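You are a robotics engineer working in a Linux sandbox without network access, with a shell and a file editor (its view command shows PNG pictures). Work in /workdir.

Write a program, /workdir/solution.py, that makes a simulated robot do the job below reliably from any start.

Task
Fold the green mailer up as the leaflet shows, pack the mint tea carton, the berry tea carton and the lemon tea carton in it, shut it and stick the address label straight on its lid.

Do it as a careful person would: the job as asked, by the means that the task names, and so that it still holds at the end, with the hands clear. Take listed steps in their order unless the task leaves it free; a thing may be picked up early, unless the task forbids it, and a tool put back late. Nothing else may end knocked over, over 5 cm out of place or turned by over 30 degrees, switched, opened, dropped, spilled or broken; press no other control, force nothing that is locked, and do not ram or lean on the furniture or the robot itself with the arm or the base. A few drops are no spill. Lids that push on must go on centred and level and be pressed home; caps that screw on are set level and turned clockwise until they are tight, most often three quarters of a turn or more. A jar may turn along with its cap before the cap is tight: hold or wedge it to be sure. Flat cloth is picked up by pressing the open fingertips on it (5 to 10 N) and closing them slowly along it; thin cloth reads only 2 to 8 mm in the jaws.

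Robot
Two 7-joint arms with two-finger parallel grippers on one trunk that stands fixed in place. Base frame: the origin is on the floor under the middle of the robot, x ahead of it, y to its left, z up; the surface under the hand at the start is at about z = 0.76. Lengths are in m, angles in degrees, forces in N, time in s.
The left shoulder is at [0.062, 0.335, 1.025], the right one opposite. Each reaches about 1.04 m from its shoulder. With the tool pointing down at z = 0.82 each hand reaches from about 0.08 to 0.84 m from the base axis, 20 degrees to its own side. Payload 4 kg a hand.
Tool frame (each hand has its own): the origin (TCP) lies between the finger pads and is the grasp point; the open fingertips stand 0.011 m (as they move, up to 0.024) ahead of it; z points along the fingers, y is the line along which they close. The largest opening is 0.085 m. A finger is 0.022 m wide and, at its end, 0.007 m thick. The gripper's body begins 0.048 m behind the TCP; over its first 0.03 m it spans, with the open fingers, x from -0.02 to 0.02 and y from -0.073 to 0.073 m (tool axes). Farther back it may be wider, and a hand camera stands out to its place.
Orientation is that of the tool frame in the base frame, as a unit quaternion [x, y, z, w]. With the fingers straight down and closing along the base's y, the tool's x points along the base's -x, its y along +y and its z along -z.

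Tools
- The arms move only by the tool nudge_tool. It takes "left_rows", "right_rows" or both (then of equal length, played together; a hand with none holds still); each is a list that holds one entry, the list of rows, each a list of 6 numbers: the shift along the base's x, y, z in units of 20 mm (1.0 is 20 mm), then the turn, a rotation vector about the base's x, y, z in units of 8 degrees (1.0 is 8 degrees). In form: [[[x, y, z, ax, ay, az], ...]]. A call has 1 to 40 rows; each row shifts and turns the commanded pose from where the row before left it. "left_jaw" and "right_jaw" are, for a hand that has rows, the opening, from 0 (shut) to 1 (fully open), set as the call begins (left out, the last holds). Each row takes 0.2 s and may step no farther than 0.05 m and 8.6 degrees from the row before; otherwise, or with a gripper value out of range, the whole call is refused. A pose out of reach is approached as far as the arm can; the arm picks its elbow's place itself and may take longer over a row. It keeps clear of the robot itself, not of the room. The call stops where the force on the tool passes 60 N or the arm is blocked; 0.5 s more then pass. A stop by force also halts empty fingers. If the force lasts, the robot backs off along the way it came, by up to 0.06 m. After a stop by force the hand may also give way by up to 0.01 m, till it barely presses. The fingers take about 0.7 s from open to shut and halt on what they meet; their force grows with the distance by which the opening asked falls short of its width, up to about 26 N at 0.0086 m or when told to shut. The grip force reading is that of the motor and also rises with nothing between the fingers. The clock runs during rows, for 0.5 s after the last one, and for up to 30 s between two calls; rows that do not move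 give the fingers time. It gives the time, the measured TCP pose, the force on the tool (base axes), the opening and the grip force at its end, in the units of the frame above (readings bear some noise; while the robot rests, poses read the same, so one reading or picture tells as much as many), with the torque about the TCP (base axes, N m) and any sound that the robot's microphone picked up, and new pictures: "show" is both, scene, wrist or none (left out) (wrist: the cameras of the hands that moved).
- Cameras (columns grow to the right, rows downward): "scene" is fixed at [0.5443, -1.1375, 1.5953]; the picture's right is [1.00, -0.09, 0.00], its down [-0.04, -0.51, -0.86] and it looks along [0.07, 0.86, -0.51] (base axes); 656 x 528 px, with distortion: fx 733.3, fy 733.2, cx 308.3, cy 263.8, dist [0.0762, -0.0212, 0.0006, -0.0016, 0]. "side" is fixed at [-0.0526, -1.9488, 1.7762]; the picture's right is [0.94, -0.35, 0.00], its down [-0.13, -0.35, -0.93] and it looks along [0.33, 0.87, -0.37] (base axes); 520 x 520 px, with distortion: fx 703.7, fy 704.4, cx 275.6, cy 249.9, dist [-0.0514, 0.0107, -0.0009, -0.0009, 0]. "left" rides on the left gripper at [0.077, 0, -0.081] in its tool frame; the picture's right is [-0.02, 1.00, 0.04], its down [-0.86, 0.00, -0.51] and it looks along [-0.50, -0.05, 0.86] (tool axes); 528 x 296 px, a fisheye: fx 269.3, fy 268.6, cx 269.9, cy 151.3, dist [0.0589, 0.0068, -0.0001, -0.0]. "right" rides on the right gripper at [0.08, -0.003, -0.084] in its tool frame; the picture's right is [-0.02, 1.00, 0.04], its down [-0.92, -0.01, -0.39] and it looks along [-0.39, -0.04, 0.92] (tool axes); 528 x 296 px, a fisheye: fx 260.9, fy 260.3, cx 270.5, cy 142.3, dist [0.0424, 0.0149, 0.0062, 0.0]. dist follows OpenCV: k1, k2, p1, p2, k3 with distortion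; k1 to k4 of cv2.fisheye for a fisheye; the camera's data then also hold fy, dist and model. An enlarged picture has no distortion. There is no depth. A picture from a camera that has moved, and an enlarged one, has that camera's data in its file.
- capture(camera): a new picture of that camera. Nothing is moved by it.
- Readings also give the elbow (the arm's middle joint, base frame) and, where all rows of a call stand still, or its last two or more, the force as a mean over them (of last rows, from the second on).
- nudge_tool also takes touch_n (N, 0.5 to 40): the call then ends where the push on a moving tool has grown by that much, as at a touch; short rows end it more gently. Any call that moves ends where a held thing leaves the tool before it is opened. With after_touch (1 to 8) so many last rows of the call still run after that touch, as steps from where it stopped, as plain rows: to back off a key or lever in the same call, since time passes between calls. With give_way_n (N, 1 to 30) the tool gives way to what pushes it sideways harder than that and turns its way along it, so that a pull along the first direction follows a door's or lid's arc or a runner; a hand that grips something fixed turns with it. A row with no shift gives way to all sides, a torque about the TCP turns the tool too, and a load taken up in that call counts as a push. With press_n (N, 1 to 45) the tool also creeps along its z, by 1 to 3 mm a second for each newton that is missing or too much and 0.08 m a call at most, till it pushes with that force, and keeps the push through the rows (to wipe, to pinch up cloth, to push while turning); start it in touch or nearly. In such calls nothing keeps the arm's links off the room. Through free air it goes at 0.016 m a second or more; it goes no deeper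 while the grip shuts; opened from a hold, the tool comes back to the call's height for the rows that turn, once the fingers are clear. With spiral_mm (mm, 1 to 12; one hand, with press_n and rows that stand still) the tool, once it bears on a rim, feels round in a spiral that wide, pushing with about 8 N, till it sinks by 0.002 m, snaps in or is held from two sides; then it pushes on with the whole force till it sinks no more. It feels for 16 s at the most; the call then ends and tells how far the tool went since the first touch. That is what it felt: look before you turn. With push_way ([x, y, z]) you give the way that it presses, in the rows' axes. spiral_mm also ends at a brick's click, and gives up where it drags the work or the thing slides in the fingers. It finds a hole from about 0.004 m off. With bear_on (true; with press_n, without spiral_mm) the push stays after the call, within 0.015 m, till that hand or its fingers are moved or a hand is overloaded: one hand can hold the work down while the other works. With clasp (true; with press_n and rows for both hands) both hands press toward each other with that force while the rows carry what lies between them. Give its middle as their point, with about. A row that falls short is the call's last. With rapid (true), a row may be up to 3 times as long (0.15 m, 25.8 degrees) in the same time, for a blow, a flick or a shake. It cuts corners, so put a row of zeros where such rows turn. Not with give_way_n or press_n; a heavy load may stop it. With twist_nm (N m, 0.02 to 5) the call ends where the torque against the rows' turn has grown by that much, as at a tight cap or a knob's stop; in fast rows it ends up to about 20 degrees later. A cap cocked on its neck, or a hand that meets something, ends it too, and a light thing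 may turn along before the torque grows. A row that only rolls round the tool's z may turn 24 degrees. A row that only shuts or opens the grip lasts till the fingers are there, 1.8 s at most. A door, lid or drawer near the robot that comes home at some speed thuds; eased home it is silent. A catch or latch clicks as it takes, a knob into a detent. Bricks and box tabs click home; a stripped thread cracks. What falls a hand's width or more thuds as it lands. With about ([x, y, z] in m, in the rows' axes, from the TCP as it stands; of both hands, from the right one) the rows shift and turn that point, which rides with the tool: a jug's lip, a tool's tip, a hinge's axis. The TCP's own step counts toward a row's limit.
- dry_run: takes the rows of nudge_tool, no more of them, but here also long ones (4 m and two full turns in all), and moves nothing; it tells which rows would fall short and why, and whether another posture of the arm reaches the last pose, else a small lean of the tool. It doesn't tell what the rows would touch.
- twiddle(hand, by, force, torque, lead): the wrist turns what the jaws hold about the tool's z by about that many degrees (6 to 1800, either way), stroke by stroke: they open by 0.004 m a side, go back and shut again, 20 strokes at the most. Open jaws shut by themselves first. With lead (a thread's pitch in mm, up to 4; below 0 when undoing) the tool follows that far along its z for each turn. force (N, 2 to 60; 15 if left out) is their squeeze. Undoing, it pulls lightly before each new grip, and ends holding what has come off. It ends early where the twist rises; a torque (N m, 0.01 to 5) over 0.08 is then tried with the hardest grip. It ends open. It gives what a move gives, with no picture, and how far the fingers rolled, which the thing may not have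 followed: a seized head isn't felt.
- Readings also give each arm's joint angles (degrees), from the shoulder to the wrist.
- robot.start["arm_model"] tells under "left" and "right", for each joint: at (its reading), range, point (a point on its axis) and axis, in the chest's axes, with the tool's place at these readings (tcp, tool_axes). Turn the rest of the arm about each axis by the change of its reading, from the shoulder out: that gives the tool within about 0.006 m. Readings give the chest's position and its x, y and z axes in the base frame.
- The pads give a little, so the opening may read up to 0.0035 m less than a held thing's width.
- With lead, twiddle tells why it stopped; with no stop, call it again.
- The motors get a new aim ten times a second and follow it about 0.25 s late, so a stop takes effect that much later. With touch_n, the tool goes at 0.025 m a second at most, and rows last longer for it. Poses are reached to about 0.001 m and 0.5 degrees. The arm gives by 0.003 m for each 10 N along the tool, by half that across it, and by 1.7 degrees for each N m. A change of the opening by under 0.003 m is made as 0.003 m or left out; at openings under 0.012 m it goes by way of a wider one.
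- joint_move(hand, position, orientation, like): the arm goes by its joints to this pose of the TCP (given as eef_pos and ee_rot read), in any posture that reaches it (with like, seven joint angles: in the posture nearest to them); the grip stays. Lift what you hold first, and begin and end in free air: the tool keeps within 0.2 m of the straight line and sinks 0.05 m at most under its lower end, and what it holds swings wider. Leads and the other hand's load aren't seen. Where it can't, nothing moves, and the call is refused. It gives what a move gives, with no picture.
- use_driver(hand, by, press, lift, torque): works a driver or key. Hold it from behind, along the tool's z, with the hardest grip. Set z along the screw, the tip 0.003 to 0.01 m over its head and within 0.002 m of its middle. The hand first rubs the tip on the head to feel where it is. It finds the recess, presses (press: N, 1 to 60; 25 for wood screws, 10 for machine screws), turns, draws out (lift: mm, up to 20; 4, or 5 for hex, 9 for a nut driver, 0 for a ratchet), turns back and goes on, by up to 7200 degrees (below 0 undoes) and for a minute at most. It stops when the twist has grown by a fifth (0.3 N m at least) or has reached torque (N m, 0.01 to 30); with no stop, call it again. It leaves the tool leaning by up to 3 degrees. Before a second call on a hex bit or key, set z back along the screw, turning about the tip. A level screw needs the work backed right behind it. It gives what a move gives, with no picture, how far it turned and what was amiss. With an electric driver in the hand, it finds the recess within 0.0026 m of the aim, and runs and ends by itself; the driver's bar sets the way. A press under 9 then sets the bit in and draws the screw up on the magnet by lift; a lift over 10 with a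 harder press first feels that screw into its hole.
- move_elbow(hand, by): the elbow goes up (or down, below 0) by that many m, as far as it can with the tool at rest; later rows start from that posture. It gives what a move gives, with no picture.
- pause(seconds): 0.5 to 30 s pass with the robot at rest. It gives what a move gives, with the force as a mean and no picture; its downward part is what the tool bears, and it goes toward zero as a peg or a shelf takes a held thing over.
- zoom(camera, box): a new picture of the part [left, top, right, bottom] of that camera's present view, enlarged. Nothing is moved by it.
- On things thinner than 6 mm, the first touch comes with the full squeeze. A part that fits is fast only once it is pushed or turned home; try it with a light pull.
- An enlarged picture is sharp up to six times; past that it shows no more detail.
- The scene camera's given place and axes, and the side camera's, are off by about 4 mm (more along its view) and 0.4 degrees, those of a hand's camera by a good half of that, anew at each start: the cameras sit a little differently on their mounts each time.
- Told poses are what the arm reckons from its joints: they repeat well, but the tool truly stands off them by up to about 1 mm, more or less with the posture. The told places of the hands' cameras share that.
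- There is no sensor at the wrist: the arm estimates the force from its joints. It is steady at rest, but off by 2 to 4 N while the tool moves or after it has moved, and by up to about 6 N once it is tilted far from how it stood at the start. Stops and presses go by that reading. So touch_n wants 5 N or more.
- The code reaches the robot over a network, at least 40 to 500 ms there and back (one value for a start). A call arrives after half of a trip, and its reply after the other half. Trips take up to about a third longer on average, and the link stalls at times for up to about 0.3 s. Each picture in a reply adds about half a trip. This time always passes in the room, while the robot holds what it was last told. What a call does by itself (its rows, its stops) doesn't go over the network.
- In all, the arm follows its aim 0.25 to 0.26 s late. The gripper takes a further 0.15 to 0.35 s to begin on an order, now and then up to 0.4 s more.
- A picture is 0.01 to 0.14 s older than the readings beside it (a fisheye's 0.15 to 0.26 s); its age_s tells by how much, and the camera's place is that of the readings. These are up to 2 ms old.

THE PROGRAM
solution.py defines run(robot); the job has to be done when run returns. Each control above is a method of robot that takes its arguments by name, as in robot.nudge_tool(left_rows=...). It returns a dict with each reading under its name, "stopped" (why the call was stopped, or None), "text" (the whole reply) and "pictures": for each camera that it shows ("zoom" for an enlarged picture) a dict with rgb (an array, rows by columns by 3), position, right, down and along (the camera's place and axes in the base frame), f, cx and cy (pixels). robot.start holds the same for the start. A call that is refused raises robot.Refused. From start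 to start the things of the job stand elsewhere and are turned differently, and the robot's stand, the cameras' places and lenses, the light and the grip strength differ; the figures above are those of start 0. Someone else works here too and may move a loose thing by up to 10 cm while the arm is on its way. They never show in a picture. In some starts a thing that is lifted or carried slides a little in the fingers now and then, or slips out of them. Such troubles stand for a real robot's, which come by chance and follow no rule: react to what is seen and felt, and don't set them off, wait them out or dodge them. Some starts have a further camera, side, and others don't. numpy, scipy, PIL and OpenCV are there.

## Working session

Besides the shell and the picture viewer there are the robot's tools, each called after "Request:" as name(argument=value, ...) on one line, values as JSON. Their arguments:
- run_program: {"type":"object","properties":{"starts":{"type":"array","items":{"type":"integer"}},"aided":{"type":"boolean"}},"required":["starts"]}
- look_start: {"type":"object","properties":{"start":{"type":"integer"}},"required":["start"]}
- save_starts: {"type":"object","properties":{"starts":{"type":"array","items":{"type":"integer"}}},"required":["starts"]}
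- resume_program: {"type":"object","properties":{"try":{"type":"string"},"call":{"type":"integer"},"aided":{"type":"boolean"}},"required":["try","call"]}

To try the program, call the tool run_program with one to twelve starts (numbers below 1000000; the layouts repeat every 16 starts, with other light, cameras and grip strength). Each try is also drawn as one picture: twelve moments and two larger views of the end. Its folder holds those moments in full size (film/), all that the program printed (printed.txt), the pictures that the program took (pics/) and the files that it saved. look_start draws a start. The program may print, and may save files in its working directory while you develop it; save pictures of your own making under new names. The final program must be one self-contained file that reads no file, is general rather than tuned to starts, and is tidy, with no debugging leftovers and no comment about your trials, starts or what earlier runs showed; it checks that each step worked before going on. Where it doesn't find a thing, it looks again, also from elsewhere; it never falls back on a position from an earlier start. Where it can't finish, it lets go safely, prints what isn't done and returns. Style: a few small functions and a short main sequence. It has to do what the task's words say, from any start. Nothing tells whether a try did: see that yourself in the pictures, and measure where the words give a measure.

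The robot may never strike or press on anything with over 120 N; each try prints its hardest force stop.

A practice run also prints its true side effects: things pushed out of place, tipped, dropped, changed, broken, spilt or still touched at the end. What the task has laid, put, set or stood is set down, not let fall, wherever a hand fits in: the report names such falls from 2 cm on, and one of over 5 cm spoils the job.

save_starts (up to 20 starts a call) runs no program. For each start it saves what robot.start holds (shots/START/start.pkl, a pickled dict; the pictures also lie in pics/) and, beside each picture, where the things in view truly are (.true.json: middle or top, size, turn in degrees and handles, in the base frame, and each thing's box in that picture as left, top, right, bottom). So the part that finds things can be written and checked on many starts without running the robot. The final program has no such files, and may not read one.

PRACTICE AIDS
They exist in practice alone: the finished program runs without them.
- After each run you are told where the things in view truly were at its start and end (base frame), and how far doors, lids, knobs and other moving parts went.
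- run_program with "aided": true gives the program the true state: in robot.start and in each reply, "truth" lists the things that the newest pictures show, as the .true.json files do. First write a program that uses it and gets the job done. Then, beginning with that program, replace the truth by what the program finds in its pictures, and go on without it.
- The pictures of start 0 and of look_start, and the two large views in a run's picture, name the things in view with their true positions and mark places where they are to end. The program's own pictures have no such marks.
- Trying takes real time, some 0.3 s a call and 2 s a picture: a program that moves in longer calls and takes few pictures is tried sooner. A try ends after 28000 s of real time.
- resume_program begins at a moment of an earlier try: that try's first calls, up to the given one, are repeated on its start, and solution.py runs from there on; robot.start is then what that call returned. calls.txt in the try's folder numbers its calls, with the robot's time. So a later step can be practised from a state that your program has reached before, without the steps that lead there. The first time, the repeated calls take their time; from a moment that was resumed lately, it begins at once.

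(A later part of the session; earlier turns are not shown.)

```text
truly, parts that move: green mailer left front ear turns from 90 (shut) to 0 (open) degrees: -0 at the start, -14.4 to 151.3 on the way, 89.5 at the end; green mailer right front ear turns from 90 (shut) to 0 (open) degrees: -0 at the start, -14.4 to 150.6 on the way, 89.5 at the end; green mailer left inner wall turns from 90 (shut) to 0 (open) degrees: 0 at the start, 0 to 108.7 on the way, 96.7 at the end; green mailer left wall top turns from 90 (shut) to 0 (open) degrees: 0 at the start, 0 to 94.1 on the way, 82.7 at the end; green mailer right inner wall turns from 90 (shut) to 0 (open) degrees: 0 at the start, 0 to 107.4 on the way, 97 at the end; green mailer left outer wall turns from 90 (shut) to 0 (open) degrees: -0 at the start, -0 to 90.4 on the way, 89.6 at the end; green mailer right wall top turns from 90 (shut) to 0 (open) degrees: 0 at the start, 0 to 98.1 on the way, 83.3 at the end; green mailer right outer wall turns from 90 (shut) to 0 (open) degrees: -0 at the start, -0 to 89.9 on the way, 89.7 at the end
The mailer is folded, packed, shut and labelled.

start 70003: the program ran to its end; ended at 1075 s after 422 calls; force stops 0; side effects: none; picture: runs/090_start70003/film.png
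truly, at the start (base frame, m): green mailer middle [0.606, 0.152, 0.763], turned -126.0 degrees; mint tea carton middle [0.66, 0.441, 0.778], turned -76.0 degrees; green mailer inside top [0.609, 0.15, 0.765], turned -126.0 degrees; berry tea carton middle [0.504, 0.409, 0.778], turned -69.0 degrees; lemon tea carton middle [0.596, 0.42, 0.778], turned -79.0 degrees; address label middle [0.506, -0.268, 0.837], turned -110.0 degrees; green mailer right inner wall middle [0.492, -0.007, 0.763], turned to 0.0 degrees (shut 90.0, open 0.0); green mailer right wall top middle [0.513, 0.022, 0.763], turned to 0.0 degrees (shut 90.0, open 0.0); green mailer right front ear middle [0.472, 0.114, 0.763], turned to -0.0 degrees (shut 90.0, open 0.0); green mailer right outer wall middle [0.535, 0.053, 0.763], turned to -0.0 degrees (shut 90.0, open 0.0); green mailer right back ear middle [0.613, 0.014, 0.763], turned to 0.0 degrees (shut 90.0, open 0.0); tea carton board middle [0.584, 0.421, 0.766], turned -82.0 degrees; green mailer front wall middle [0.535, 0.204, 0.763], turned to 0.0 degrees (shut 90.0, open 0.0); green mailer left front ear middle [0.599, 0.291, 0.763], turned to -0.0 degrees (shut 90.0, open 0.0); label feeder middle [0.551, -0.284, 0.799], turned -110.0 degrees; green mailer right lid wing middle [0.688, -0.032, 0.763], turned to 0.0 degrees (shut 90.0, open 0.0)
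truly, at the end (base frame, m): green mailer middle [0.576, 0.0, 0.763], turned -91.0 degrees; mint tea carton middle [0.584, -0.001, 0.773], turned -180.0 degrees; green mailer inside top [0.58, 0.0, 0.765], turned -91.0 degrees; berry tea carton middle [0.583, -0.001, 0.79], turned -180.0 degrees; lemon tea carton middle [0.58, 0.0, 0.807], turned 179.0 degrees; address label middle [0.575, -0.02, 0.831], turned -89.0 degrees; green mailer right wall top middle [0.574, -0.085, 0.832], turned to 84.8 degrees (shut 90.0, open 0.0); green mailer left wall top middle [0.577, 0.085, 0.832], turned to 84.4 degrees (shut 90.0, open 0.0); green mailer right lid wing middle [0.576, -0.078, 0.804], turned to 88.1 degrees (shut 90.0, open 0.0); green mailer right outer wall middle [0.574, -0.088, 0.798], turned to 89.7 degrees (shut 90.0, open 0.0); green mailer right inner wall middle [0.574, -0.082, 0.799], turned to 95.5 degrees (shut 90.0, open 0.0); green mailer right front ear middle [0.544, -0.084, 0.796], turned to 89.5 degrees (shut 90.0, open 0.0); green mailer left lid wing middle [0.578, 0.078, 0.804], turned to 89.1 degrees (shut 90.0, open 0.0); green mailer left outer wall middle [0.577, 0.089, 0.798], turned to 89.6 degrees (shut 90.0, open 0.0); green mailer left front ear middle [0.546, 0.086, 0.796], turned to 89.5 degrees (shut 90.0, open 0.0); green mailer left inner wall middle [0.577, 0.082, 0.799], turned to 95.0 degrees (shut 90.0, open 0.0)
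truly, parts that move: green mailer right inner wall turns from 90 (shut) to 0 (open) degrees: 0 at the start, 0 to 105.6 on the way, 95.5 at the end; green mailer right wall top turns from 90 (shut) to 0 (open) degrees: 0 at the start, 0 to 98.1 on the way, 84.8 at the end; green mailer right front ear turns from 90 (shut) to 0 (open) degrees: -0 at the start, -14.8 to 150.7 on the way, 89.5 at the end; green mailer right outer wall turns from 90 (shut) to 0 (open) degrees: -0 at the start, -0 to 89.9 on the way, 89.7 at the end; green mailer right back ear turns from 90 (shut) to 0 (open) degrees: 0 at the start, -6.3 to 152.5 on the way, 89.5 at the end; green mailer front wall turns from 90 (shut) to 0 (open) degrees: 0 at the start, 0 to 142.2 on the way, 89.3 at the end; green mailer left front ear turns from 90 (shut) to 0 (open) degrees: -0 at the start, -14.8 to 150.3 on the way, 89.5 at the end; green mailer right lid wing turns from 90 (shut) to 0 (open) degrees: 0 at the start, -0.9 to 90.7 on the way, 88.1 at the end
The mailer is folded, packed, shut and labelled.

start 70005: the program ran to its end; ended at 1032 s after 420 calls; force stops 0; side effects: none; picture: runs/090_start70005/film.png
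truly, at the start (base frame, m): green mailer middle [0.551, 0.019, 0.77], turned -120.0 degrees; mint tea carton middle [0.57, 0.39, 0.784], turned 27.0 degrees; green mailer inside top [0.555, 0.017, 0.771], turned -120.0 degrees; berry tea carton middle [0.658, 0.421, 0.784], turned -57.0 degrees; lemon tea carton middle [0.492, 0.357, 0.784], turned -70.0 degrees; address label middle [0.539, -0.262, 0.843], turned -123.0 degrees; green mailer right outer wall middle [0.49, -0.086, 0.77], turned to -0.0 degrees (shut 90.0, open 0.0); green mailer right front ear middle [0.422, -0.031, 0.77], turned to -0.0 degrees (shut 90.0, open 0.0); green mailer right wall top middle [0.471, -0.119, 0.77], turned to 0.0 degrees (shut 90.0, open 0.0); green mailer right inner wall middle [0.452, -0.15, 0.77], turned to 0.0 degrees (shut 90.0, open 0.0); green mailer right back ear middle [0.571, -0.118, 0.77], turned to 0.0 degrees (shut 90.0, open 0.0); green mailer front wall middle [0.476, 0.064, 0.77], turned to 0.0 degrees (shut 90.0, open 0.0); tea carton board middle [0.57, 0.39, 0.772], turned -67.0 degrees; green mailer left front ear middle [0.531, 0.157, 0.77], turned to -0.0 degrees (shut 90.0, open 0.0); green mailer back wall middle [0.627, -0.025, 0.77], turned to -0.0 degrees (shut 90.0, open 0.0); green mailer right lid wing middle [0.65, -0.157, 0.77], turned to 0.0 degrees (shut 90.0, open 0.0)
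truly, at the end (base frame, m): green mailer middle [0.574, 0.002, 0.77], turned -91.0 degrees; mint tea carton middle [0.584, 0.002, 0.78], turned -1.0 degrees; green mailer inside top [0.578, 0.002, 0.771], turned -91.0 degrees; berry tea carton middle [0.583, 0.0, 0.798], turned 179.0 degrees; lemon tea carton middle [0.579, 0.001, 0.815], turned 179.0 degrees; address label middle [0.575, -0.014, 0.837], turned -91.0 degrees; green mailer right wall top middle [0.574, -0.083, 0.838], turned to 85.3 degrees (shut 90.0, open 0.0); green mailer left wall top middle [0.575, 0.087, 0.838], turned to 84.6 degrees (shut 90.0, open 0.0); green mailer right lid wing middle [0.575, -0.076, 0.81], turned to 88.1 degrees (shut 90.0, open 0.0); green mailer right outer wall middle [0.573, -0.086, 0.804], turned to 89.7 degrees (shut 90.0, open 0.0); green mailer right inner wall middle [0.574, -0.08, 0.805], turned to 95.1 degrees (shut 90.0, open 0.0); green mailer right front ear middle [0.543, -0.083, 0.802], turned to 89.5 degrees (shut 90.0, open 0.0); green mailer left lid wing middle [0.577, 0.079, 0.81], turned to 89.1 degrees (shut 90.0, open 0.0); green mailer left outer wall middle [0.575, 0.091, 0.804], turned to 89.6 degrees (shut 90.0, open 0.0); green mailer left front ear middle [0.545, 0.088, 0.802], turned to 89.5 degrees (shut 90.0, open 0.0); green mailer left inner wall middle [0.575, 0.083, 0.805], turned to 94.8 degrees (shut 90.0, open 0.0)
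truly, parts that move: green mailer right outer wall turns from 90 (shut) to 0 (open) degrees: -0 at the start, -0 to 90 on the way, 89.7 at the end; green mailer right front ear turns from 90 (shut) to 0 (open) degrees: -0 at the start, -17.9 to 150.8 on the way, 89.5 at the end; green mailer right wall top turns from 90 (shut) to 0 (open) degrees: 0 at the start, 0 to 98.1 on the way, 85.3 at the end; green mailer right inner wall turns from 90 (shut) to 0 (open) degrees: 0 at the start, 0 to 105.3 on the way, 95.1 at the end; green mailer right back ear turns from 90 (shut) to 0 (open) degrees: 0 at the start, -6.5 to 153.3 on the way, 89.5 at the end; green mailer front wall turns from 90 (shut) to 0 (open) degrees: 0 at the start, 0 to 143 on the way, 89.3 at the end; green mailer left front ear turns from 90 (shut) to 0 (open) degrees: -0 at the start, -17.9 to 150.9 on the way, 89.5 at the end; green mailer back wall turns from 90 (shut) to 0 (open) degrees: -0 at the start, -0 to 139 on the way, 91 at the end
The mailer is folded, packed, shut and labelled.

start 70006: the program ran to its end; ended at 326 s after 137 calls; force stops 0; side effects: none; picture: runs/090_start70006/film.png
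truly, at the start (base frame, m): green mailer middle [0.579, -0.112, 0.765], turned -135.0 degrees; mint tea carton middle [0.566, 0.239, 0.779], turned 5.0 degrees; green mailer inside top [0.582, -0.115, 0.766], turned -135.0 degrees; berry tea carton middle [0.557, 0.324, 0.779], turned -170.0 degrees; lemon tea carton middle [0.589, 0.159, 0.779], turned -149.0 degrees; address label middle [0.543, -0.449, 0.838], turned -77.0 degrees; tea carton board middle [0.578, 0.234, 0.767], turned 7.0 degrees; green mailer right front ear middle [0.441, -0.129, 0.765], turned to -0.0 degrees (shut 90.0, open 0.0); green mailer right wall top middle [0.467, -0.226, 0.765], turned to 0.0 degrees (shut 90.0, open 0.0); green mailer right outer wall middle [0.493, -0.199, 0.765], turned to -0.0 degrees (shut 90.0, open 0.0); green mailer right inner wall middle [0.441, -0.252, 0.765], turned to 0.0 degrees (shut 90.0, open 0.0); green mailer left front ear middle [0.594, 0.027, 0.765], turned to -0.0 degrees (shut 90.0, open 0.0); green mailer front wall middle [0.517, -0.05, 0.765], turned to 0.0 degrees (shut 90.0, open 0.0); green mailer right back ear middle [0.565, -0.25, 0.765], turned to 0.0 degrees (shut 90.0, open 0.0); green mailer back wall middle [0.642, -0.174, 0.765], turned to -0.0 degrees (shut 90.0, open 0.0); water jug middle [0.783, 0.45, 0.868], turned 123.0 degrees
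truly, at the end (base frame, m): green mailer middle [0.485, -0.127, 0.765], turned -90.0 degrees; mint tea carton middle [0.561, 0.244, 0.779], turned 2.0 degrees; green mailer inside top [0.489, -0.127, 0.766], turned -90.0 degrees; berry tea carton middle [0.557, 0.329, 0.779], turned -173.0 degrees; lemon tea carton middle [0.58, 0.163, 0.779], turned -152.0 degrees; address label middle [0.543, -0.449, 0.838], turned -76.0 degrees; green mailer left front ear middle [0.425, -0.018, 0.797], turned to -12.3 degrees (shut 90.0, open 0.0); green mailer right front ear middle [0.425, -0.235, 0.797], turned to -12.3 degrees (shut 90.0, open 0.0); green mailer left wall top middle [0.485, 0.033, 0.765], turned to 0.3 degrees (shut 90.0, open 0.0); green mailer left inner wall middle [0.485, 0.07, 0.765], turned to 0.4 degrees (shut 90.0, open 0.0); green mailer right wall top middle [0.485, -0.286, 0.765], turned to 0.1 degrees (shut 90.0, open 0.0); green mailer right inner wall middle [0.485, -0.323, 0.765], turned to 0.1 degrees (shut 90.0, open 0.0); green mailer left outer wall middle [0.485, -0.004, 0.765], turned to 0.2 degrees (shut 90.0, open 0.0); green mailer right outer wall middle [0.485, -0.249, 0.765], turned to 0.1 degrees (shut 90.0, open 0.0); green mailer left lid wing middle [0.637, -0.025, 0.832], turned to 0.9 degrees (shut 90.0, open 0.0); green mailer right lid wing middle [0.636, -0.229, 0.832], turned to 1.3 degrees (shut 90.0, open 0.0)
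truly, parts that move: green mailer right front ear turns from 90 (shut) to 0 (open) degrees: -0 at the start, -24.5 to -0 on the way, -12.3 at the end; green mailer right wall top turns from 90 (shut) to 0 (open) degrees: 0 at the start, 0 to 0.1 on the way, 0.1 at the end; green mailer right outer wall turns from 90 (shut) to 0 (open) degrees: -0 at the start, -0 to 0.1 on the way, 0.1 at the end; green mailer right inner wall turns from 90 (shut) to 0 (open) degrees: 0 at the start, 0 to 0.1 on the way, 0.1 at the end; green mailer left front ear turns from 90 (shut) to 0 (open) degrees: -0 at the start, -27.6 to 0.1 on the way, -12.3 at the end; green mailer front wall turns from 90 (shut) to 0 (open) degrees: 0 at the start, 0 to 147.5 on the way, 87.8 at the end; green mailer right back ear turns from 90 (shut) to 0 (open) degrees: 0 at the start, 0 to 0.1 on the way, 0.1 at the end; green mailer back wall turns from 90 (shut) to 0 (open) degrees: -0 at the start, -2.4 to 66.6 on the way, 26.1 at the end
Stopped because the fingers ran into the card. Not done: fold mailer, pack cartons, shut mailer, stick label

start 70008: the program ran to its end; ended at 1020 s after 427 calls; force stops 0; side effects: none; picture: runs/090_start70008/film.png
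truly, at the start (base frame, m): green mailer middle [0.482, 0.087, 0.763], turned -123.0 degrees; mint tea carton middle [0.355, 0.358, 0.779], turned 136.0 degrees; green mailer inside top [0.485, 0.085, 0.764], turned -123.0 degrees; berry tea carton middle [0.413, 0.391, 0.779], turned 123.0 degrees; lemon tea carton middle [0.5, 0.378, 0.779], turned 114.0 degrees; address label middle [0.445, -0.289, 0.837], turned -76.0 degrees; green mailer right front ear middle [0.35, 0.042, 0.763], turned to -0.0 degrees (shut 90.0, open 0.0); green mailer right outer wall middle [0.416, -0.016, 0.763], turned to -0.0 degrees (shut 90.0, open 0.0); green mailer right wall top middle [0.396, -0.047, 0.763], turned to 0.0 degrees (shut 90.0, open 0.0); green mailer right inner wall middle [0.376, -0.078, 0.763], turned to 0.0 degrees (shut 90.0, open 0.0); tea carton board middle [0.429, 0.377, 0.766], turned -75.0 degrees; green mailer front wall middle [0.408, 0.134, 0.763], turned to 0.0 degrees (shut 90.0, open 0.0); green mailer right back ear middle [0.496, -0.051, 0.763], turned to 0.0 degrees (shut 90.0, open 0.0); water jug middle [0.613, 0.638, 0.866], turned 112.0 degrees; green mailer back wall middle [0.556, 0.04, 0.763], turned to -0.0 degrees (shut 90.0, open 0.0); green mailer right lid wing middle [0.574, -0.092, 0.763], turned to 0.0 degrees (shut 90.0, open 0.0)
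truly, at the end (base frame, m): green mailer middle [0.576, 0.003, 0.763], turned -91.0 degrees; mint tea carton middle [0.575, 0.003, 0.773], turned -1.0 degrees; berry tea carton middle [0.573, 0.003, 0.792], turned -1.0 degrees; lemon tea carton middle [0.567, 0.002, 0.81], turned -1.0 degrees; address label middle [0.578, -0.018, 0.83], turned -90.0 degrees; green mailer right wall top middle [0.575, -0.083, 0.831], turned to 83.7 degrees (shut 90.0, open 0.0); green mailer left wall top middle [0.577, 0.088, 0.831], turned to 82.7 degrees (shut 90.0, open 0.0); green mailer right lid wing middle [0.577, -0.075, 0.803], turned to 88.1 degrees (shut 90.0, open 0.0); green mailer right outer wall middle [0.575, -0.086, 0.797], turned to 89.7 degrees (shut 90.0, open 0.0); green mailer left lid wing middle [0.579, 0.08, 0.804], turned to 89.1 degrees (shut 90.0, open 0.0); green mailer left outer wall middle [0.577, 0.091, 0.797], turned to 89.6 degrees (shut 90.0, open 0.0); green mailer right inner wall middle [0.575, -0.079, 0.798], turned to 96.6 degrees (shut 90.0, open 0.0); green mailer right front ear middle [0.545, -0.082, 0.796], turned to 89.5 degrees (shut 90.0, open 0.0); green mailer left front ear middle [0.547, 0.088, 0.796], turned to 89.5 degrees (shut 90.0, open 0.0); green mailer left inner wall middle [0.577, 0.084, 0.798], turned to 96.7 degrees (shut 90.0, open 0.0); green mailer left back ear middle [0.607, 0.087, 0.795], turned to 89.5 degrees (shut 90.0, open 0.0)
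truly, parts that move: green mailer right front ear turns from 90 (shut) to 0 (open) degrees: -0 at the start, -14.6 to 151.1 on the way, 89.5 at the end; green mailer right outer wall turns from 90 (shut) to 0 (open) degrees: -0 at the start, -0 to 89.9 on the way, 89.7 at the end; green mailer right wall top turns from 90 (shut) to 0 (open) degrees: 0 at the start, 0 to 98.1 on the way, 83.7 at the end; green mailer right inner wall turns from 90 (shut) to 0 (open) degrees: 0 at the start, 0 to 106.8 on the way, 96.6 at the end; green mailer front wall turns from 90 (shut) to 0 (open) degrees: 0 at the start, 0 to 142.1 on the way, 89.3 at the end; green mailer right back ear turns from 90 (shut) to 0 (open) degrees: 0 at the start, -7.2 to 152.7 on the way, 89.5 at the end; green mailer back wall turns from 90 (shut) to 0 (open) degrees: -0 at the start, -0.4 to 138.5 on the way, 91 at the end; green mailer right lid wing turns from 90 (shut) to 0 (open) degrees: 0 at the start, -0.9 to 92.2 on the way, 88.1 at the end
The mailer is folded, packed, shut and labelled.

start 70009: the program ran to its end; ended at 1099 s after 475 calls; force stops 0; side effects: none; picture: runs/090_start70009/film.png
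truly, at the start (base frame, m): green mailer middle [0.594, 0.012, 0.754], turned 30.0 degrees; mint tea carton middle [0.478, 0.366, 0.768], turned 85.0 degrees; green mailer inside top [0.592, 0.015, 0.755], turned 30.0 degrees; berry tea carton middle [0.545, 0.351, 0.768], turned 82.0 degrees; lemon tea carton middle [0.643, 0.338, 0.768], turned -81.0 degrees; address label middle [0.528, -0.276, 0.828], turned -93.0 degrees; tea carton board middle [0.561, 0.352, 0.756], turned -99.0 degrees; green mailer tuck flap middle [0.464, 0.234, 0.754], turned to 0.0 degrees (shut 90.0, open 0.0); green mailer right lid wing middle [0.594, 0.214, 0.754], turned to 0.0 degrees (shut 90.0, open 0.0); green mailer left inner wall middle [0.424, -0.087, 0.754], turned to 0.0 degrees (shut 90.0, open 0.0); green mailer left wall top middle [0.456, -0.069, 0.754], turned to 0.0 degrees (shut 90.0, open 0.0); green mailer lid middle [0.506, 0.163, 0.754], turned to -0.0 degrees (shut 90.0, open 0.0); green mailer left back ear middle [0.456, 0.032, 0.754], turned to 0.0 degrees (shut 90.0, open 0.0); green mailer left outer wall middle [0.488, -0.05, 0.754], turned to -0.0 degrees (shut 90.0, open 0.0); green mailer left lid wing middle [0.418, 0.111, 0.754], turned to 0.0 degrees (shut 90.0, open 0.0); green mailer left front ear middle [0.544, -0.118, 0.754], turned to -0.0 degrees (shut 90.0, open 0.0)
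truly, at the end (base frame, m): green mailer middle [0.574, 0.004, 0.754], turned -90.0 degrees; mint tea carton middle [0.573, 0.002, 0.763], turned 0.0 degrees; green mailer inside top [0.578, 0.004, 0.755], turned -90.0 degrees; berry tea carton middle [0.573, 0.001, 0.779], turned 0.0 degrees; lemon tea carton middle [0.574, 0.001, 0.795], turned 180.0 degrees; address label middle [0.573, -0.017, 0.821], turned -90.0 degrees; green mailer left wall top middle [0.573, 0.089, 0.822], turned to 83.1 degrees (shut 90.0, open 0.0); green mailer right wall top middle [0.574, -0.081, 0.822], turned to 84.6 degrees (shut 90.0, open 0.0); green mailer right lid wing middle [0.576, -0.074, 0.795], turned to 88.1 degrees (shut 90.0, open 0.0); green mailer left lid wing middle [0.575, 0.081, 0.795], turned to 89.1 degrees (shut 90.0, open 0.0); green mailer left outer wall middle [0.573, 0.092, 0.788], turned to 89.6 degrees (shut 90.0, open 0.0); green mailer right outer wall middle [0.574, -0.085, 0.788], turned to 89.7 degrees (shut 90.0, open 0.0); green mailer right front ear middle [0.544, -0.082, 0.787], turned to 89.5 degrees (shut 90.0, open 0.0); green mailer right inner wall middle [0.574, -0.078, 0.789], turned to 95.8 degrees (shut 90.0, open 0.0); green mailer left front ear middle [0.543, 0.089, 0.787], turned to 89.5 degrees (shut 90.0, open 0.0); green mailer left inner wall middle [0.573, 0.085, 0.789], turned to 96.3 degrees (shut 90.0, open 0.0)
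truly, parts that move: green mailer tuck flap turns from 90 (shut) to 0 (open) degrees: 0 at the start, 0 to 106.9 on the way, 88.1 at the end; green mailer right lid wing turns from 90 (shut) to 0 (open) degrees: 0 at the start, -0.9 to 92.5 on the way, 88.1 at the end; green mailer left inner wall turns from 90 (shut) to 0 (open) degrees: 0 at the start, 0 to 109.7 on the way, 96.3 at the end; green mailer left wall top turns from 90 (shut) to 0 (open) degrees: 0 at the start, 0 to 93.3 on the way, 83.1 at the end; green mailer lid turns from 90 (shut) to 0 (open) degrees: -0 at the start, -48.5 to 91.5 on the way, 91.5 at the end; green mailer left back ear turns from 90 (shut) to 0 (open) degrees: 0 at the start, -1 to 153 on the way, 89.5 at the end; green mailer left outer wall turns from 90 (shut) to 0 (open) degrees: -0 at the start, -0.2 to 90.4 on the way, 89.6 at the end; green mailer left lid wing turns from 90 (shut) to 0 (open) degrees: 0 at the start, -0.7 to 91.3 on the way, 89.1 at the end
The mailer is folded, packed, shut and labelled.

start 70010: the program ran to its end; ended at 1044 s after 451 calls; force stops 0; side effects: none; picture: runs/090_start70010/film.png
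truly, at the start (base frame, m): green mailer middle [0.587, 0.014, 0.768], turned -81.0 degrees; mint tea carton middle [0.671, 0.247, 0.783], turned 115.0 degrees; green mailer inside top [0.591, 0.014, 0.77], turned -81.0 degrees; berry tea carton middle [0.798, 0.324, 0.783], turned 140.0 degrees; lemon tea carton middle [0.727, 0.303, 0.783], turned 131.0 degrees; address label middle [0.564, -0.339, 0.842], turned -125.0 degrees; green mailer left inner wall middle [0.554, 0.208, 0.768], turned to 0.0 degrees (shut 90.0, open 0.0); green mailer left wall top middle [0.561, 0.171, 0.768], turned to 0.0 degrees (shut 90.0, open 0.0); green mailer right front ear middle [0.519, -0.108, 0.768], turned to -0.0 degrees (shut 90.0, open 0.0); green mailer left front ear middle [0.484, 0.107, 0.768], turned to -0.0 degrees (shut 90.0, open 0.0); green mailer left outer wall middle [0.567, 0.135, 0.768], turned to -0.0 degrees (shut 90.0, open 0.0); green mailer front wall middle [0.5, -0.001, 0.768], turned to 0.0 degrees (shut 90.0, open 0.0); green mailer right outer wall middle [0.607, -0.107, 0.768], turned to -0.0 degrees (shut 90.0, open 0.0); green mailer right wall top middle [0.613, -0.144, 0.768], turned to 0.0 degrees (shut 90.0, open 0.0); green mailer left back ear middle [0.654, 0.135, 0.768], turned to 0.0 degrees (shut 90.0, open 0.0); green mailer right inner wall middle [0.619, -0.18, 0.768], turned to 0.0 degrees (shut 90.0, open 0.0)
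truly, at the end (base frame, m): green mailer middle [0.575, 0.002, 0.768], turned -91.0 degrees; mint tea carton middle [0.584, -0.001, 0.778], turned -2.0 degrees; green mailer inside top [0.579, 0.002, 0.77], turned -91.0 degrees; berry tea carton middle [0.584, 0.0, 0.794], turned -2.0 degrees; lemon tea carton middle [0.582, 0.001, 0.811], turned 179.0 degrees; address label middle [0.576, -0.017, 0.836], turned -91.0 degrees; green mailer right wall top middle [0.574, -0.083, 0.837], turned to 84.0 degrees (shut 90.0, open 0.0); green mailer left wall top middle [0.577, 0.087, 0.837], turned to 82.4 degrees (shut 90.0, open 0.0); green mailer right lid wing middle [0.576, -0.076, 0.809], turned to 88.1 degrees (shut 90.0, open 0.0); green mailer right outer wall middle [0.574, -0.087, 0.802], turned to 89.7 degrees (shut 90.0, open 0.0); green mailer right inner wall middle [0.574, -0.08, 0.803], turned to 96.4 degrees (shut 90.0, open 0.0); green mailer right front ear middle [0.543, -0.083, 0.801], turned to 89.5 degrees (shut 90.0, open 0.0); green mailer left lid wing middle [0.579, 0.079, 0.809], turned to 89.1 degrees (shut 90.0, open 0.0); green mailer left outer wall middle [0.577, 0.09, 0.802], turned to 89.6 degrees (shut 90.0, open 0.0); green mailer left front ear middle [0.547, 0.088, 0.801], turned to 89.5 degrees (shut 90.0, open 0.0); green mailer left inner wall middle [0.577, 0.083, 0.804], turned to 96.9 degrees (shut 90.0, open 0.0)
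truly, parts that move: green mailer left inner wall turns from 90 (shut) to 0 (open) degrees: 0 at the start, 0 to 101.8 on the way, 96.9 at the end; green mailer left wall top turns from 90 (shut) to 0 (open) degrees: 0 at the start, 0 to 95.7 on the way, 82.4 at the end; green mailer right front ear turns from 90 (shut) to 0 (open) degrees: -0 at the start, -16.7 to 149.4 on the way, 89.5 at the end; green mailer left front ear turns from 90 (shut) to 0 (open) degrees: -0 at the start, -16.7 to 151.4 on the way, 89.5 at the end; green mailer left outer wall turns from 90 (shut) to 0 (open) degrees: -0 at the start, -0 to 90.4 on the way, 89.6 at the end; green mailer front wall turns from 90 (shut) to 0 (open) degrees: 0 at the start, 0 to 142.5 on the way, 89.3 at the end; green mailer right outer wall turns from 90 (shut) to 0 (open) degrees: -0 at the start, -0 to 89.7 on the way, 89.7 at the end; green mailer right wall top turns from 90 (shut) to 0 (open) degrees: 0 at the start, 0 to 98 on the way, 84 at the end
The mailer is folded, packed, shut and labelled.

start 70012: the program ran to its end; ended at 957 s after 418 calls; force stops 0; side effects: none; picture: runs/090_start70012/film.png
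truly, at the start (base frame, m): green mailer middle [0.532, 0.079, 0.766], turned -49.0 degrees; mint tea carton middle [0.399, 0.383, 0.78], turned 102.0 degrees; green mailer inside top [0.535, 0.082, 0.767], turned -49.0 degrees; berry tea carton middle [0.469, 0.389, 0.78], turned -82.0 degrees; lemon tea carton middle [0.561, 0.438, 0.78], turned 117.0 degrees; address label middle [0.487, -0.322, 0.84], turned -101.0 degrees; green mailer front wall middle [0.465, 0.022, 0.766], turned to 0.0 degrees (shut 90.0, open 0.0); green mailer left front ear middle [0.395, 0.105, 0.766], turned to -0.0 degrees (shut 90.0, open 0.0); green mailer right front ear middle [0.537, -0.06, 0.766], turned to -0.0 degrees (shut 90.0, open 0.0); green mailer left outer wall middle [0.452, 0.172, 0.766], turned to -0.0 degrees (shut 90.0, open 0.0); green mailer left wall top middle [0.428, 0.201, 0.766], turned to 0.0 degrees (shut 90.0, open 0.0); green mailer left inner wall middle [0.404, 0.228, 0.766], turned to 0.0 degrees (shut 90.0, open 0.0); green mailer right outer wall middle [0.612, -0.014, 0.766], turned to -0.0 degrees (shut 90.0, open 0.0); tea carton board middle [0.486, 0.413, 0.768], turned -64.0 degrees; green mailer back wall middle [0.599, 0.137, 0.766], turned to -0.0 degrees (shut 90.0, open 0.0); green mailer right wall top middle [0.636, -0.042, 0.766], turned to 0.0 degrees (shut 90.0, open 0.0)
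truly, at the end (base frame, m): green mailer middle [0.575, 0.004, 0.766], turned -90.0 degrees; mint tea carton middle [0.584, 0.003, 0.775], turned -1.0 degrees; green mailer inside top [0.579, 0.004, 0.767], turned -90.0 degrees; berry tea carton middle [0.584, 0.003, 0.791], turned 179.0 degrees; lemon tea carton middle [0.581, 0.004, 0.806], turned -1.0 degrees; address label middle [0.576, -0.015, 0.833], turned -90.0 degrees; green mailer right wall top middle [0.575, -0.082, 0.834], turned to 84.0 degrees (shut 90.0, open 0.0); green mailer left wall top middle [0.576, 0.089, 0.834], turned to 83.4 degrees (shut 90.0, open 0.0); green mailer right lid wing middle [0.576, -0.074, 0.806], turned to 88.1 degrees (shut 90.0, open 0.0); green mailer right outer wall middle [0.575, -0.085, 0.8], turned to 89.7 degrees (shut 90.0, open 0.0); green mailer left lid wing middle [0.578, 0.081, 0.806], turned to 89.1 degrees (shut 90.0, open 0.0); green mailer left outer wall middle [0.576, 0.092, 0.8], turned to 89.6 degrees (shut 90.0, open 0.0); green mailer right inner wall middle [0.575, -0.078, 0.801], turned to 96.3 degrees (shut 90.0, open 0.0); green mailer right front ear middle [0.544, -0.081, 0.799], turned to 89.5 degrees (shut 90.0, open 0.0); green mailer left front ear middle [0.545, 0.089, 0.799], turned to 89.5 degrees (shut 90.0, open 0.0); green mailer left inner wall middle [0.576, 0.085, 0.801], turned to 95.9 degrees (shut 90.0, open 0.0)
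truly, parts that move: green mailer front wall turns from 90 (shut) to 0 (open) degrees: 0 at the start, 0 to 143.2 on the way, 89.3 at the end; green mailer left front ear turns from 90 (shut) to 0 (open) degrees: -0 at the start, -18.4 to 151.5 on the way, 89.5 at the end; green mailer right front ear turns from 90 (shut) to 0 (open) degrees: -0 at the start, -18.4 to 150.5 on the way, 89.5 at the end; green mailer left outer wall turns from 90 (shut) to 0 (open) degrees: -0 at the start, -0 to 90.4 on the way, 89.6 at the end; green mailer left wall top turns from 90 (shut) to 0 (open) degrees: 0 at the start, 0 to 96.6 on the way, 83.4 at the end; green mailer left inner wall turns from 90 (shut) to 0 (open) degrees: 0 at the start, 0 to 101.5 on the way, 95.9 at the end; green mailer right outer wall turns from 90 (shut) to 0 (open) degrees: -0 at the start, -0 to 89.9 on the way, 89.7 at the end; green mailer back wall turns from 90 (shut) to 0 (open) degrees: -0 at the start, -0 to 138.3 on the way, 91 at the end
The mailer is folded, packed, shut and labelled.

start 70014: the program ran to its end; ended at 1011 s after 420 calls; force stops 0; side effects: none; picture: runs/090_start70014/film.png
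truly, at the start (base frame, m): green mailer middle [0.503, 0.05, 0.755], turned -107.0 degrees; mint tea carton middle [0.406, 0.409, 0.771], turned 162.0 degrees; green mailer inside top [0.507, 0.049, 0.757], turned -107.0 degrees; berry tea carton middle [0.387, 0.33, 0.771], turned 136.0 degrees; lemon tea carton middle [0.428, 0.482, 0.771], turned -15.0 degrees; address label middle [0.43, -0.241, 0.829], turned -102.0 degrees; water jug middle [0.568, 0.615, 0.859], turned 120.0 degrees; tea carton board middle [0.408, 0.402, 0.758], turned 158.0 degrees; green mailer right outer wall middle [0.467, -0.067, 0.755], turned to -0.0 degrees (shut 90.0, open 0.0); green mailer right wall top middle [0.456, -0.103, 0.755], turned to 0.0 degrees (shut 90.0, open 0.0); green mailer right inner wall middle [0.445, -0.138, 0.755], turned to 0.0 degrees (shut 90.0, open 0.0); green mailer right front ear middle [0.388, -0.029, 0.755], turned to -0.0 degrees (shut 90.0, open 0.0); milk jug middle [0.731, 0.418, 0.804], turned -175.0 degrees; kettle lid middle [0.822, 0.568, 0.968], turned to -0.0 degrees (shut 0.0, open 82.0); green mailer right back ear middle [0.554, -0.08, 0.755], turned to 0.0 degrees (shut 90.0, open 0.0); label feeder middle [0.477, -0.251, 0.791], turned -102.0 degrees
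truly, at the end (base frame, m): green mailer middle [0.575, 0.003, 0.755], turned -90.0 degrees; mint tea carton middle [0.584, 0.002, 0.765], turned 0.0 degrees; berry tea carton middle [0.582, 0.002, 0.783], turned 0.0 degrees; lemon tea carton middle [0.578, 0.003, 0.8], turned 180.0 degrees; address label middle [0.575, -0.018, 0.823], turned -91.0 degrees; green mailer right wall top middle [0.575, -0.083, 0.824], turned to 82.7 degrees (shut 90.0, open 0.0); green mailer left wall top middle [0.576, 0.088, 0.824], turned to 82.8 degrees (shut 90.0, open 0.0); green mailer right lid wing middle [0.576, -0.075, 0.796], turned to 88.1 degrees (shut 90.0, open 0.0); green mailer right outer wall middle [0.575, -0.086, 0.79], turned to 89.7 degrees (shut 90.0, open 0.0); green mailer left lid wing middle [0.577, 0.08, 0.796], turned to 89.1 degrees (shut 90.0, open 0.0); green mailer right inner wall middle [0.575, -0.079, 0.791], turned to 97.6 degrees (shut 90.0, open 0.0); green mailer right front ear middle [0.544, -0.082, 0.788], turned to 89.5 degrees (shut 90.0, open 0.0); green mailer left outer wall middle [0.576, 0.091, 0.79], turned to 89.6 degrees (shut 90.0, open 0.0); green mailer left front ear middle [0.545, 0.088, 0.788], turned to 89.5 degrees (shut 90.0, open 0.0); green mailer left inner wall middle [0.576, 0.084, 0.791], turned to 96.6 degrees (shut 90.0, open 0.0); label feeder middle [0.477, -0.251, 0.791], turned -102.0 degrees
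truly, parts that move: green mailer right outer wall turns from 90 (shut) to 0 (open) degrees: -0 at the start, -0 to 90.1 on the way, 89.7 at the end; green mailer right wall top turns from 90 (shut) to 0 (open) degrees: 0 at the start, 0 to 98.1 on the way, 82.7 at the end; green mailer right inner wall turns from 90 (shut) to 0 (open) degrees: 0 at the start, 0 to 106.6 on the way, 97.6 at the end; green mailer right front ear turns from 90 (shut) to 0 (open) degrees: -0 at the start, -13.9 to 150.7 on the way, 89.5 at the end; kettle lid turns from 0 (shut) to 82 (open) degrees: -0 at the start, -0 to -0 on the way, -0 at the end; green mailer right back ear turns from 90 (shut) to 0 (open) degrees: 0 at the start, -6.1 to 152.5 on the way, 89.5 at the end; green mailer left outer wall turns from 90 (shut) to 0 (open) degrees: -0 at the start, -0 to 90.4 on the way, 89.6 at the end; green mailer left wall top turns from 90 (shut) to 0 (open) degrees: 0 at the start, 0 to 93.6 on the way, 82.8 at the end
The mailer is folded, packed, shut and labelled.

start 70015: the program ran to its end; ended at 991 s after 429 calls; force stops 0; side effects: none; picture: runs/090_start70015/film.png
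truly, at the start (base frame, m): green mailer middle [0.549, 0.053, 0.762], turned -131.0 degrees; mint tea carton middle [0.605, 0.314, 0.777], turned 72.0 degrees; green mailer inside top [0.552, 0.051, 0.764], turned -131.0 degrees; berry tea carton middle [0.517, 0.301, 0.777], turned -119.0 degrees; lemon tea carton middle [0.678, 0.322, 0.777], turned 71.0 degrees; address label middle [0.449, -0.286, 0.836], turned -108.0 degrees; green mailer left front ear middle [0.555, 0.192, 0.762], turned to -0.0 degrees (shut 90.0, open 0.0); tea carton board middle [0.593, 0.317, 0.765], turned -87.0 degrees; green mailer front wall middle [0.483, 0.111, 0.762], turned to 0.0 degrees (shut 90.0, open 0.0); green mailer right wall top middle [0.444, -0.067, 0.762], turned to 0.0 degrees (shut 90.0, open 0.0); green mailer right inner wall middle [0.419, -0.095, 0.762], turned to 0.0 degrees (shut 90.0, open 0.0); green mailer right outer wall middle [0.468, -0.039, 0.762], turned to -0.0 degrees (shut 90.0, open 0.0); green mailer left outer wall middle [0.629, 0.146, 0.762], turned to -0.0 degrees (shut 90.0, open 0.0); green mailer right back ear middle [0.542, -0.086, 0.762], turned to 0.0 degrees (shut 90.0, open 0.0); green mailer left wall top middle [0.654, 0.174, 0.762], turned to 0.0 degrees (shut 90.0, open 0.0); green mailer left inner wall middle [0.678, 0.201, 0.762], turned to 0.0 degrees (shut 90.0, open 0.0)
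truly, at the end (base frame, m): green mailer middle [0.573, 0.003, 0.762], turned -90.0 degrees; mint tea carton middle [0.581, 0.003, 0.772], turned 0.0 degrees; green mailer inside top [0.577, 0.003, 0.764], turned -90.0 degrees; berry tea carton middle [0.579, 0.004, 0.788], turned -180.0 degrees; lemon tea carton middle [0.574, 0.004, 0.803], turned 0.0 degrees; address label middle [0.572, -0.018, 0.83], turned -90.0 degrees; green mailer right wall top middle [0.573, -0.082, 0.831], turned to 84.7 degrees (shut 90.0, open 0.0); green mailer left wall top middle [0.573, 0.088, 0.831], turned to 83.3 degrees (shut 90.0, open 0.0); green mailer right lid wing middle [0.574, -0.075, 0.803], turned to 88.1 degrees (shut 90.0, open 0.0); green mailer left lid wing middle [0.575, 0.08, 0.803], turned to 89.1 degrees (shut 90.0, open 0.0); green mailer right outer wall middle [0.573, -0.086, 0.797], turned to 89.7 degrees (shut 90.0, open 0.0); green mailer left outer wall middle [0.573, 0.091, 0.797], turned to 89.6 degrees (shut 90.0, open 0.0); green mailer right inner wall middle [0.573, -0.079, 0.797], turned to 95.6 degrees (shut 90.0, open 0.0); green mailer right front ear middle [0.542, -0.082, 0.795], turned to 89.5 degrees (shut 90.0, open 0.0); green mailer left front ear middle [0.543, 0.088, 0.795], turned to 89.5 degrees (shut 90.0, open 0.0); green mailer left inner wall middle [0.573, 0.084, 0.798], turned to 96.1 degrees (shut 90.0, open 0.0)
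truly, parts that move: green mailer left front ear turns from 90 (shut) to 0 (open) degrees: -0 at the start, -14.7 to 152 on the way, 89.5 at the end; green mailer front wall turns from 90 (shut) to 0 (open) degrees: 0 at the start, 0 to 142.1 on the way, 89.3 at the end; green mailer right wall top turns from 90 (shut) to 0 (open) degrees: 0 at the start, 0 to 98 on the way, 84.7 at the end; green mailer right inner wall turns from 90 (shut) to 0 (open) degrees: 0 at the start, 0 to 100.3 on the way, 95.6 at the end; green mailer right outer wall turns from 90 (shut) to 0 (open) degrees: -0 at the start, -0 to 90 on the way, 89.7 at the end; green mailer left outer wall turns from 90 (shut) to 0 (open) degrees: -0 at the start, -0 to 90.3 on the way, 89.6 at the end; green mailer right back ear turns from 90 (shut) to 0 (open) degrees: 0 at the start, -6.1 to 153.2 on the way, 89.5 at the end; green mailer left wall top turns from 90 (shut) to 0 (open) degrees: 0 at the start, 0 to 94.8 on the way, 83.3 at the end
The mailer is folded, packed, shut and labelled.
```

```bash
cd /workdir; md5sum solution.py sol090.py; ls runs/090_start70006/pics | grep png | sed 's/.png//; s/_left/l/; s/_right/r/' | tr '\n' ' '; echo; sed -n 50,137p runs/090_start70006/calls.txt | awk '{printf "%s:%s:%s ", $1,$2,substr($4,1,3)}'; echo; sed -n '/^def front_grip/,/^def ear_grip/p' sol090.py; sed -n '/^def fold_mailer/,/^def lid_part/p' sol090.py
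```

```text
d2b5107e31dc83140461ccfdaacc871d  solution.py
d2b5107e31dc83140461ccfdaacc871d  sol090.py
000l 000r 000_scene 000_side 004l 005r 012l 013r 020l 021r 031l 032r 041l 042r 051l 052r 080l 081r 106l 107r 110l 111r 116l 117r 126l 127r 146l 147r 164l 165r 
50:121.5:nud 51:124.2:nud 52:129.4:nud 53:132.8:nud 54:141.4:pau 55:144.0:nud 56:145.0:nud 57:145.8:nud 58:154.7:nud 59:155.8:joi 60:156.9:pau 61:157.0:cap 62:157.1:cap 63:164.5:nud 64:167.3:nud 65:168.9:nud 66:169.9:nud 67:172.3:nud 68:177.6:nud 69:181.2:nud 70:183.0:nud 71:191.4:nud 72:193.3:nud 73:201.9:pau 74:203.3:nud 75:204.9:nud 76:206.3:nud 77:208.6:nud 78:209.6:nud 79:216.0:nud 80:216.8:joi 81:217.9:pau 82:218.0:cap 83:218.1:cap 84:221.7:nud 85:222.8:pau 86:222.9:cap 87:223.0:cap 88:226.6:nud 89:227.7:joi 90:228.8:pau 91:228.9:cap 92:229.0:cap 93:236.6:nud 94:239.4:nud 95:241.0:nud 96:242.6:nud 97:243.7:nud 98:250.1:nud 99:251.2:pau 100:251.3:cap 101:251.4:cap 102:258.8:nud 103:261.6:nud 104:263.5:nud 105:265.3:nud 106:266.1:nud 107:272.9:nud 108:274.5:nud 109:275.3:nud 110:276.7:nud 111:277.5:nud 112:278.3:nud 113:279.5:nud 114:280.5:nud 115:287.2:nud 116:288.3:pau 117:288.4:cap 118:288.5:cap 119:296.0:nud 120:298.8:nud 121:300.1:nud 122:300.9:nud 123:301.7:nud 124:308.5:nud 125:310.2:nud 126:311.0:nud 127:312.5:nud 128:313.3:nud 129:314.1:nud 130:315.5:nud 131:316.5:nud 132:323.1:nud 133:324.2:pau 134:324.2:cap 135:324.4:cap 136:325.6:nud 137:326.4:nud 
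def front_grip(hand, angle=88, lean=40):
    flat = tool((hand * 42, -54 - 55, 1.5), (-hand * sin(lean), cos(lean), 0), -hand * X, (0, 0, 0))
    return turn(-X, angle, FRONT) @ flat


def take_front(hand, *path):
    """Takes the mailer by its front wall and slides it along the path."""
    if not arms.holding[hand]:
        take(hand, front_grip(hand), way=[(32, 0, -38)])
    box.pose = path[-1]
    arms.move(hand, [pose @ front_grip(hand) for pose in path], stride=8)


def lid_grip(hand, wall=90, lid=-35, rise=12):
    flat = tool((hand * (91 - 0.2 * rise), 180 + rise, 1.5), (-hand * cos(rise), -sin(rise), 0), Y, (0, 0, 0))
    return turn(X, wall, BACK) @ turn(X, lid, LID) @ flat


PAST_WING = (-4, 0, -14), (72, 0, -35)


def take_lid(hand, wall, lid):
    """Takes the lid, coming in along its plane so that the wrist stays close, and brings it to these angles."""
    now = box.angles["back"], box.angles["lid"]
    take(hand, lid_grip(hand, *now), 70, PAST_WING)
    go(hand, [lid_grip(hand, *angles) for angles in np.linspace(now, (wall, lid), 8)], stride=8)


def rolled(hand, angle, reach=232):
    """The blank tipped up on the side of `hand`, about the end of its other side."""
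    return turn(-hand * Y, angle, (-hand * reach, 0, 0))


def both_grips(hand, roll, sag, wall, lid, front):
    """The poses of one hand on the lid and of the other on the front wall."""
    return {hand: rolled(hand, roll) @ turn(-X, sag, FRONT) @ lid_grip(hand, wall, lid), -hand: rolled(hand, roll) @ front_grip(-hand, front)}


def bend_back(hand, *states, **options):
    poses = [both_grips(hand, *state) for ends in zip(states, states[1:]) for state in np.linspace(*ends, 13)]
    both({side: [pose[side] for pose in poses] for side in NAME}, **options)


def fold_back_wall(hand):
    """Tips the blank so that `hand` can take the lid, and bends the back wall well past upright."""
    take_front(-hand, box.place(min(box.home[0], WORK_X - 10)))
    states = [(0, 0, box.angles["back"], box.angles["lid"], 88)]
    if both_grips(hand, *states[0])[hand][2, 3] < 80:
        states = [(24, 10.5, *states[0][2:]), (17, 4, 35, -20, 100)]
    tipping = [rolled(hand, angle) @ front_grip(-hand) for angle in steps(0, states[0][0], 3)]
    go(-hand, tipping)
    try:
        take(hand, both_grips(hand, *states[0])[hand], 70, [(0, 0, -70)])
    except Unfinished:
        let_go(hand)
        go(-hand, tipping[::-1], touch_n=10)
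        raise
    upright, rest = (0, 0, 115, -35, 80), (0, 0, 85, -35, 88)
    bend_back(hand, *states, (0, 0, 62, -20, 92), upright)
    arms.exits[hand] = 70, PAST_WING
    bend_back(hand, upright, (0, 0, 150, -62, 72), touch_n=15)
    arms.wait(8)
    bend_back(hand, upright, rest)
    box.pose = box.place()
    both({side: [pose] for side, pose in both_grips(hand, *rest).items()}, stride=8)


def ear_grip(hand, wall, angle):
def fold_mailer():
    persist(square_blank)
    fold(fold_front_wall, RIGHT if box.pose[1, 3] > -30 else LEFT, {"front": 83})
    fold(fold_back_wall, RIGHT, {"back": 72, "lid": -25})
    for hand in NAME:
        fold(fold_ears, hand, {})
    for hand in NAME:
        fold(raise_side, hand, {("outer", hand): 45})
    for hand in NAME:
        clicks = arms.clicks
        fold(roll_in, hand, {})
        lock_tabs(hand, clicks)


# Shutting

def lid_part(name, lid=-8, angle=0):
```

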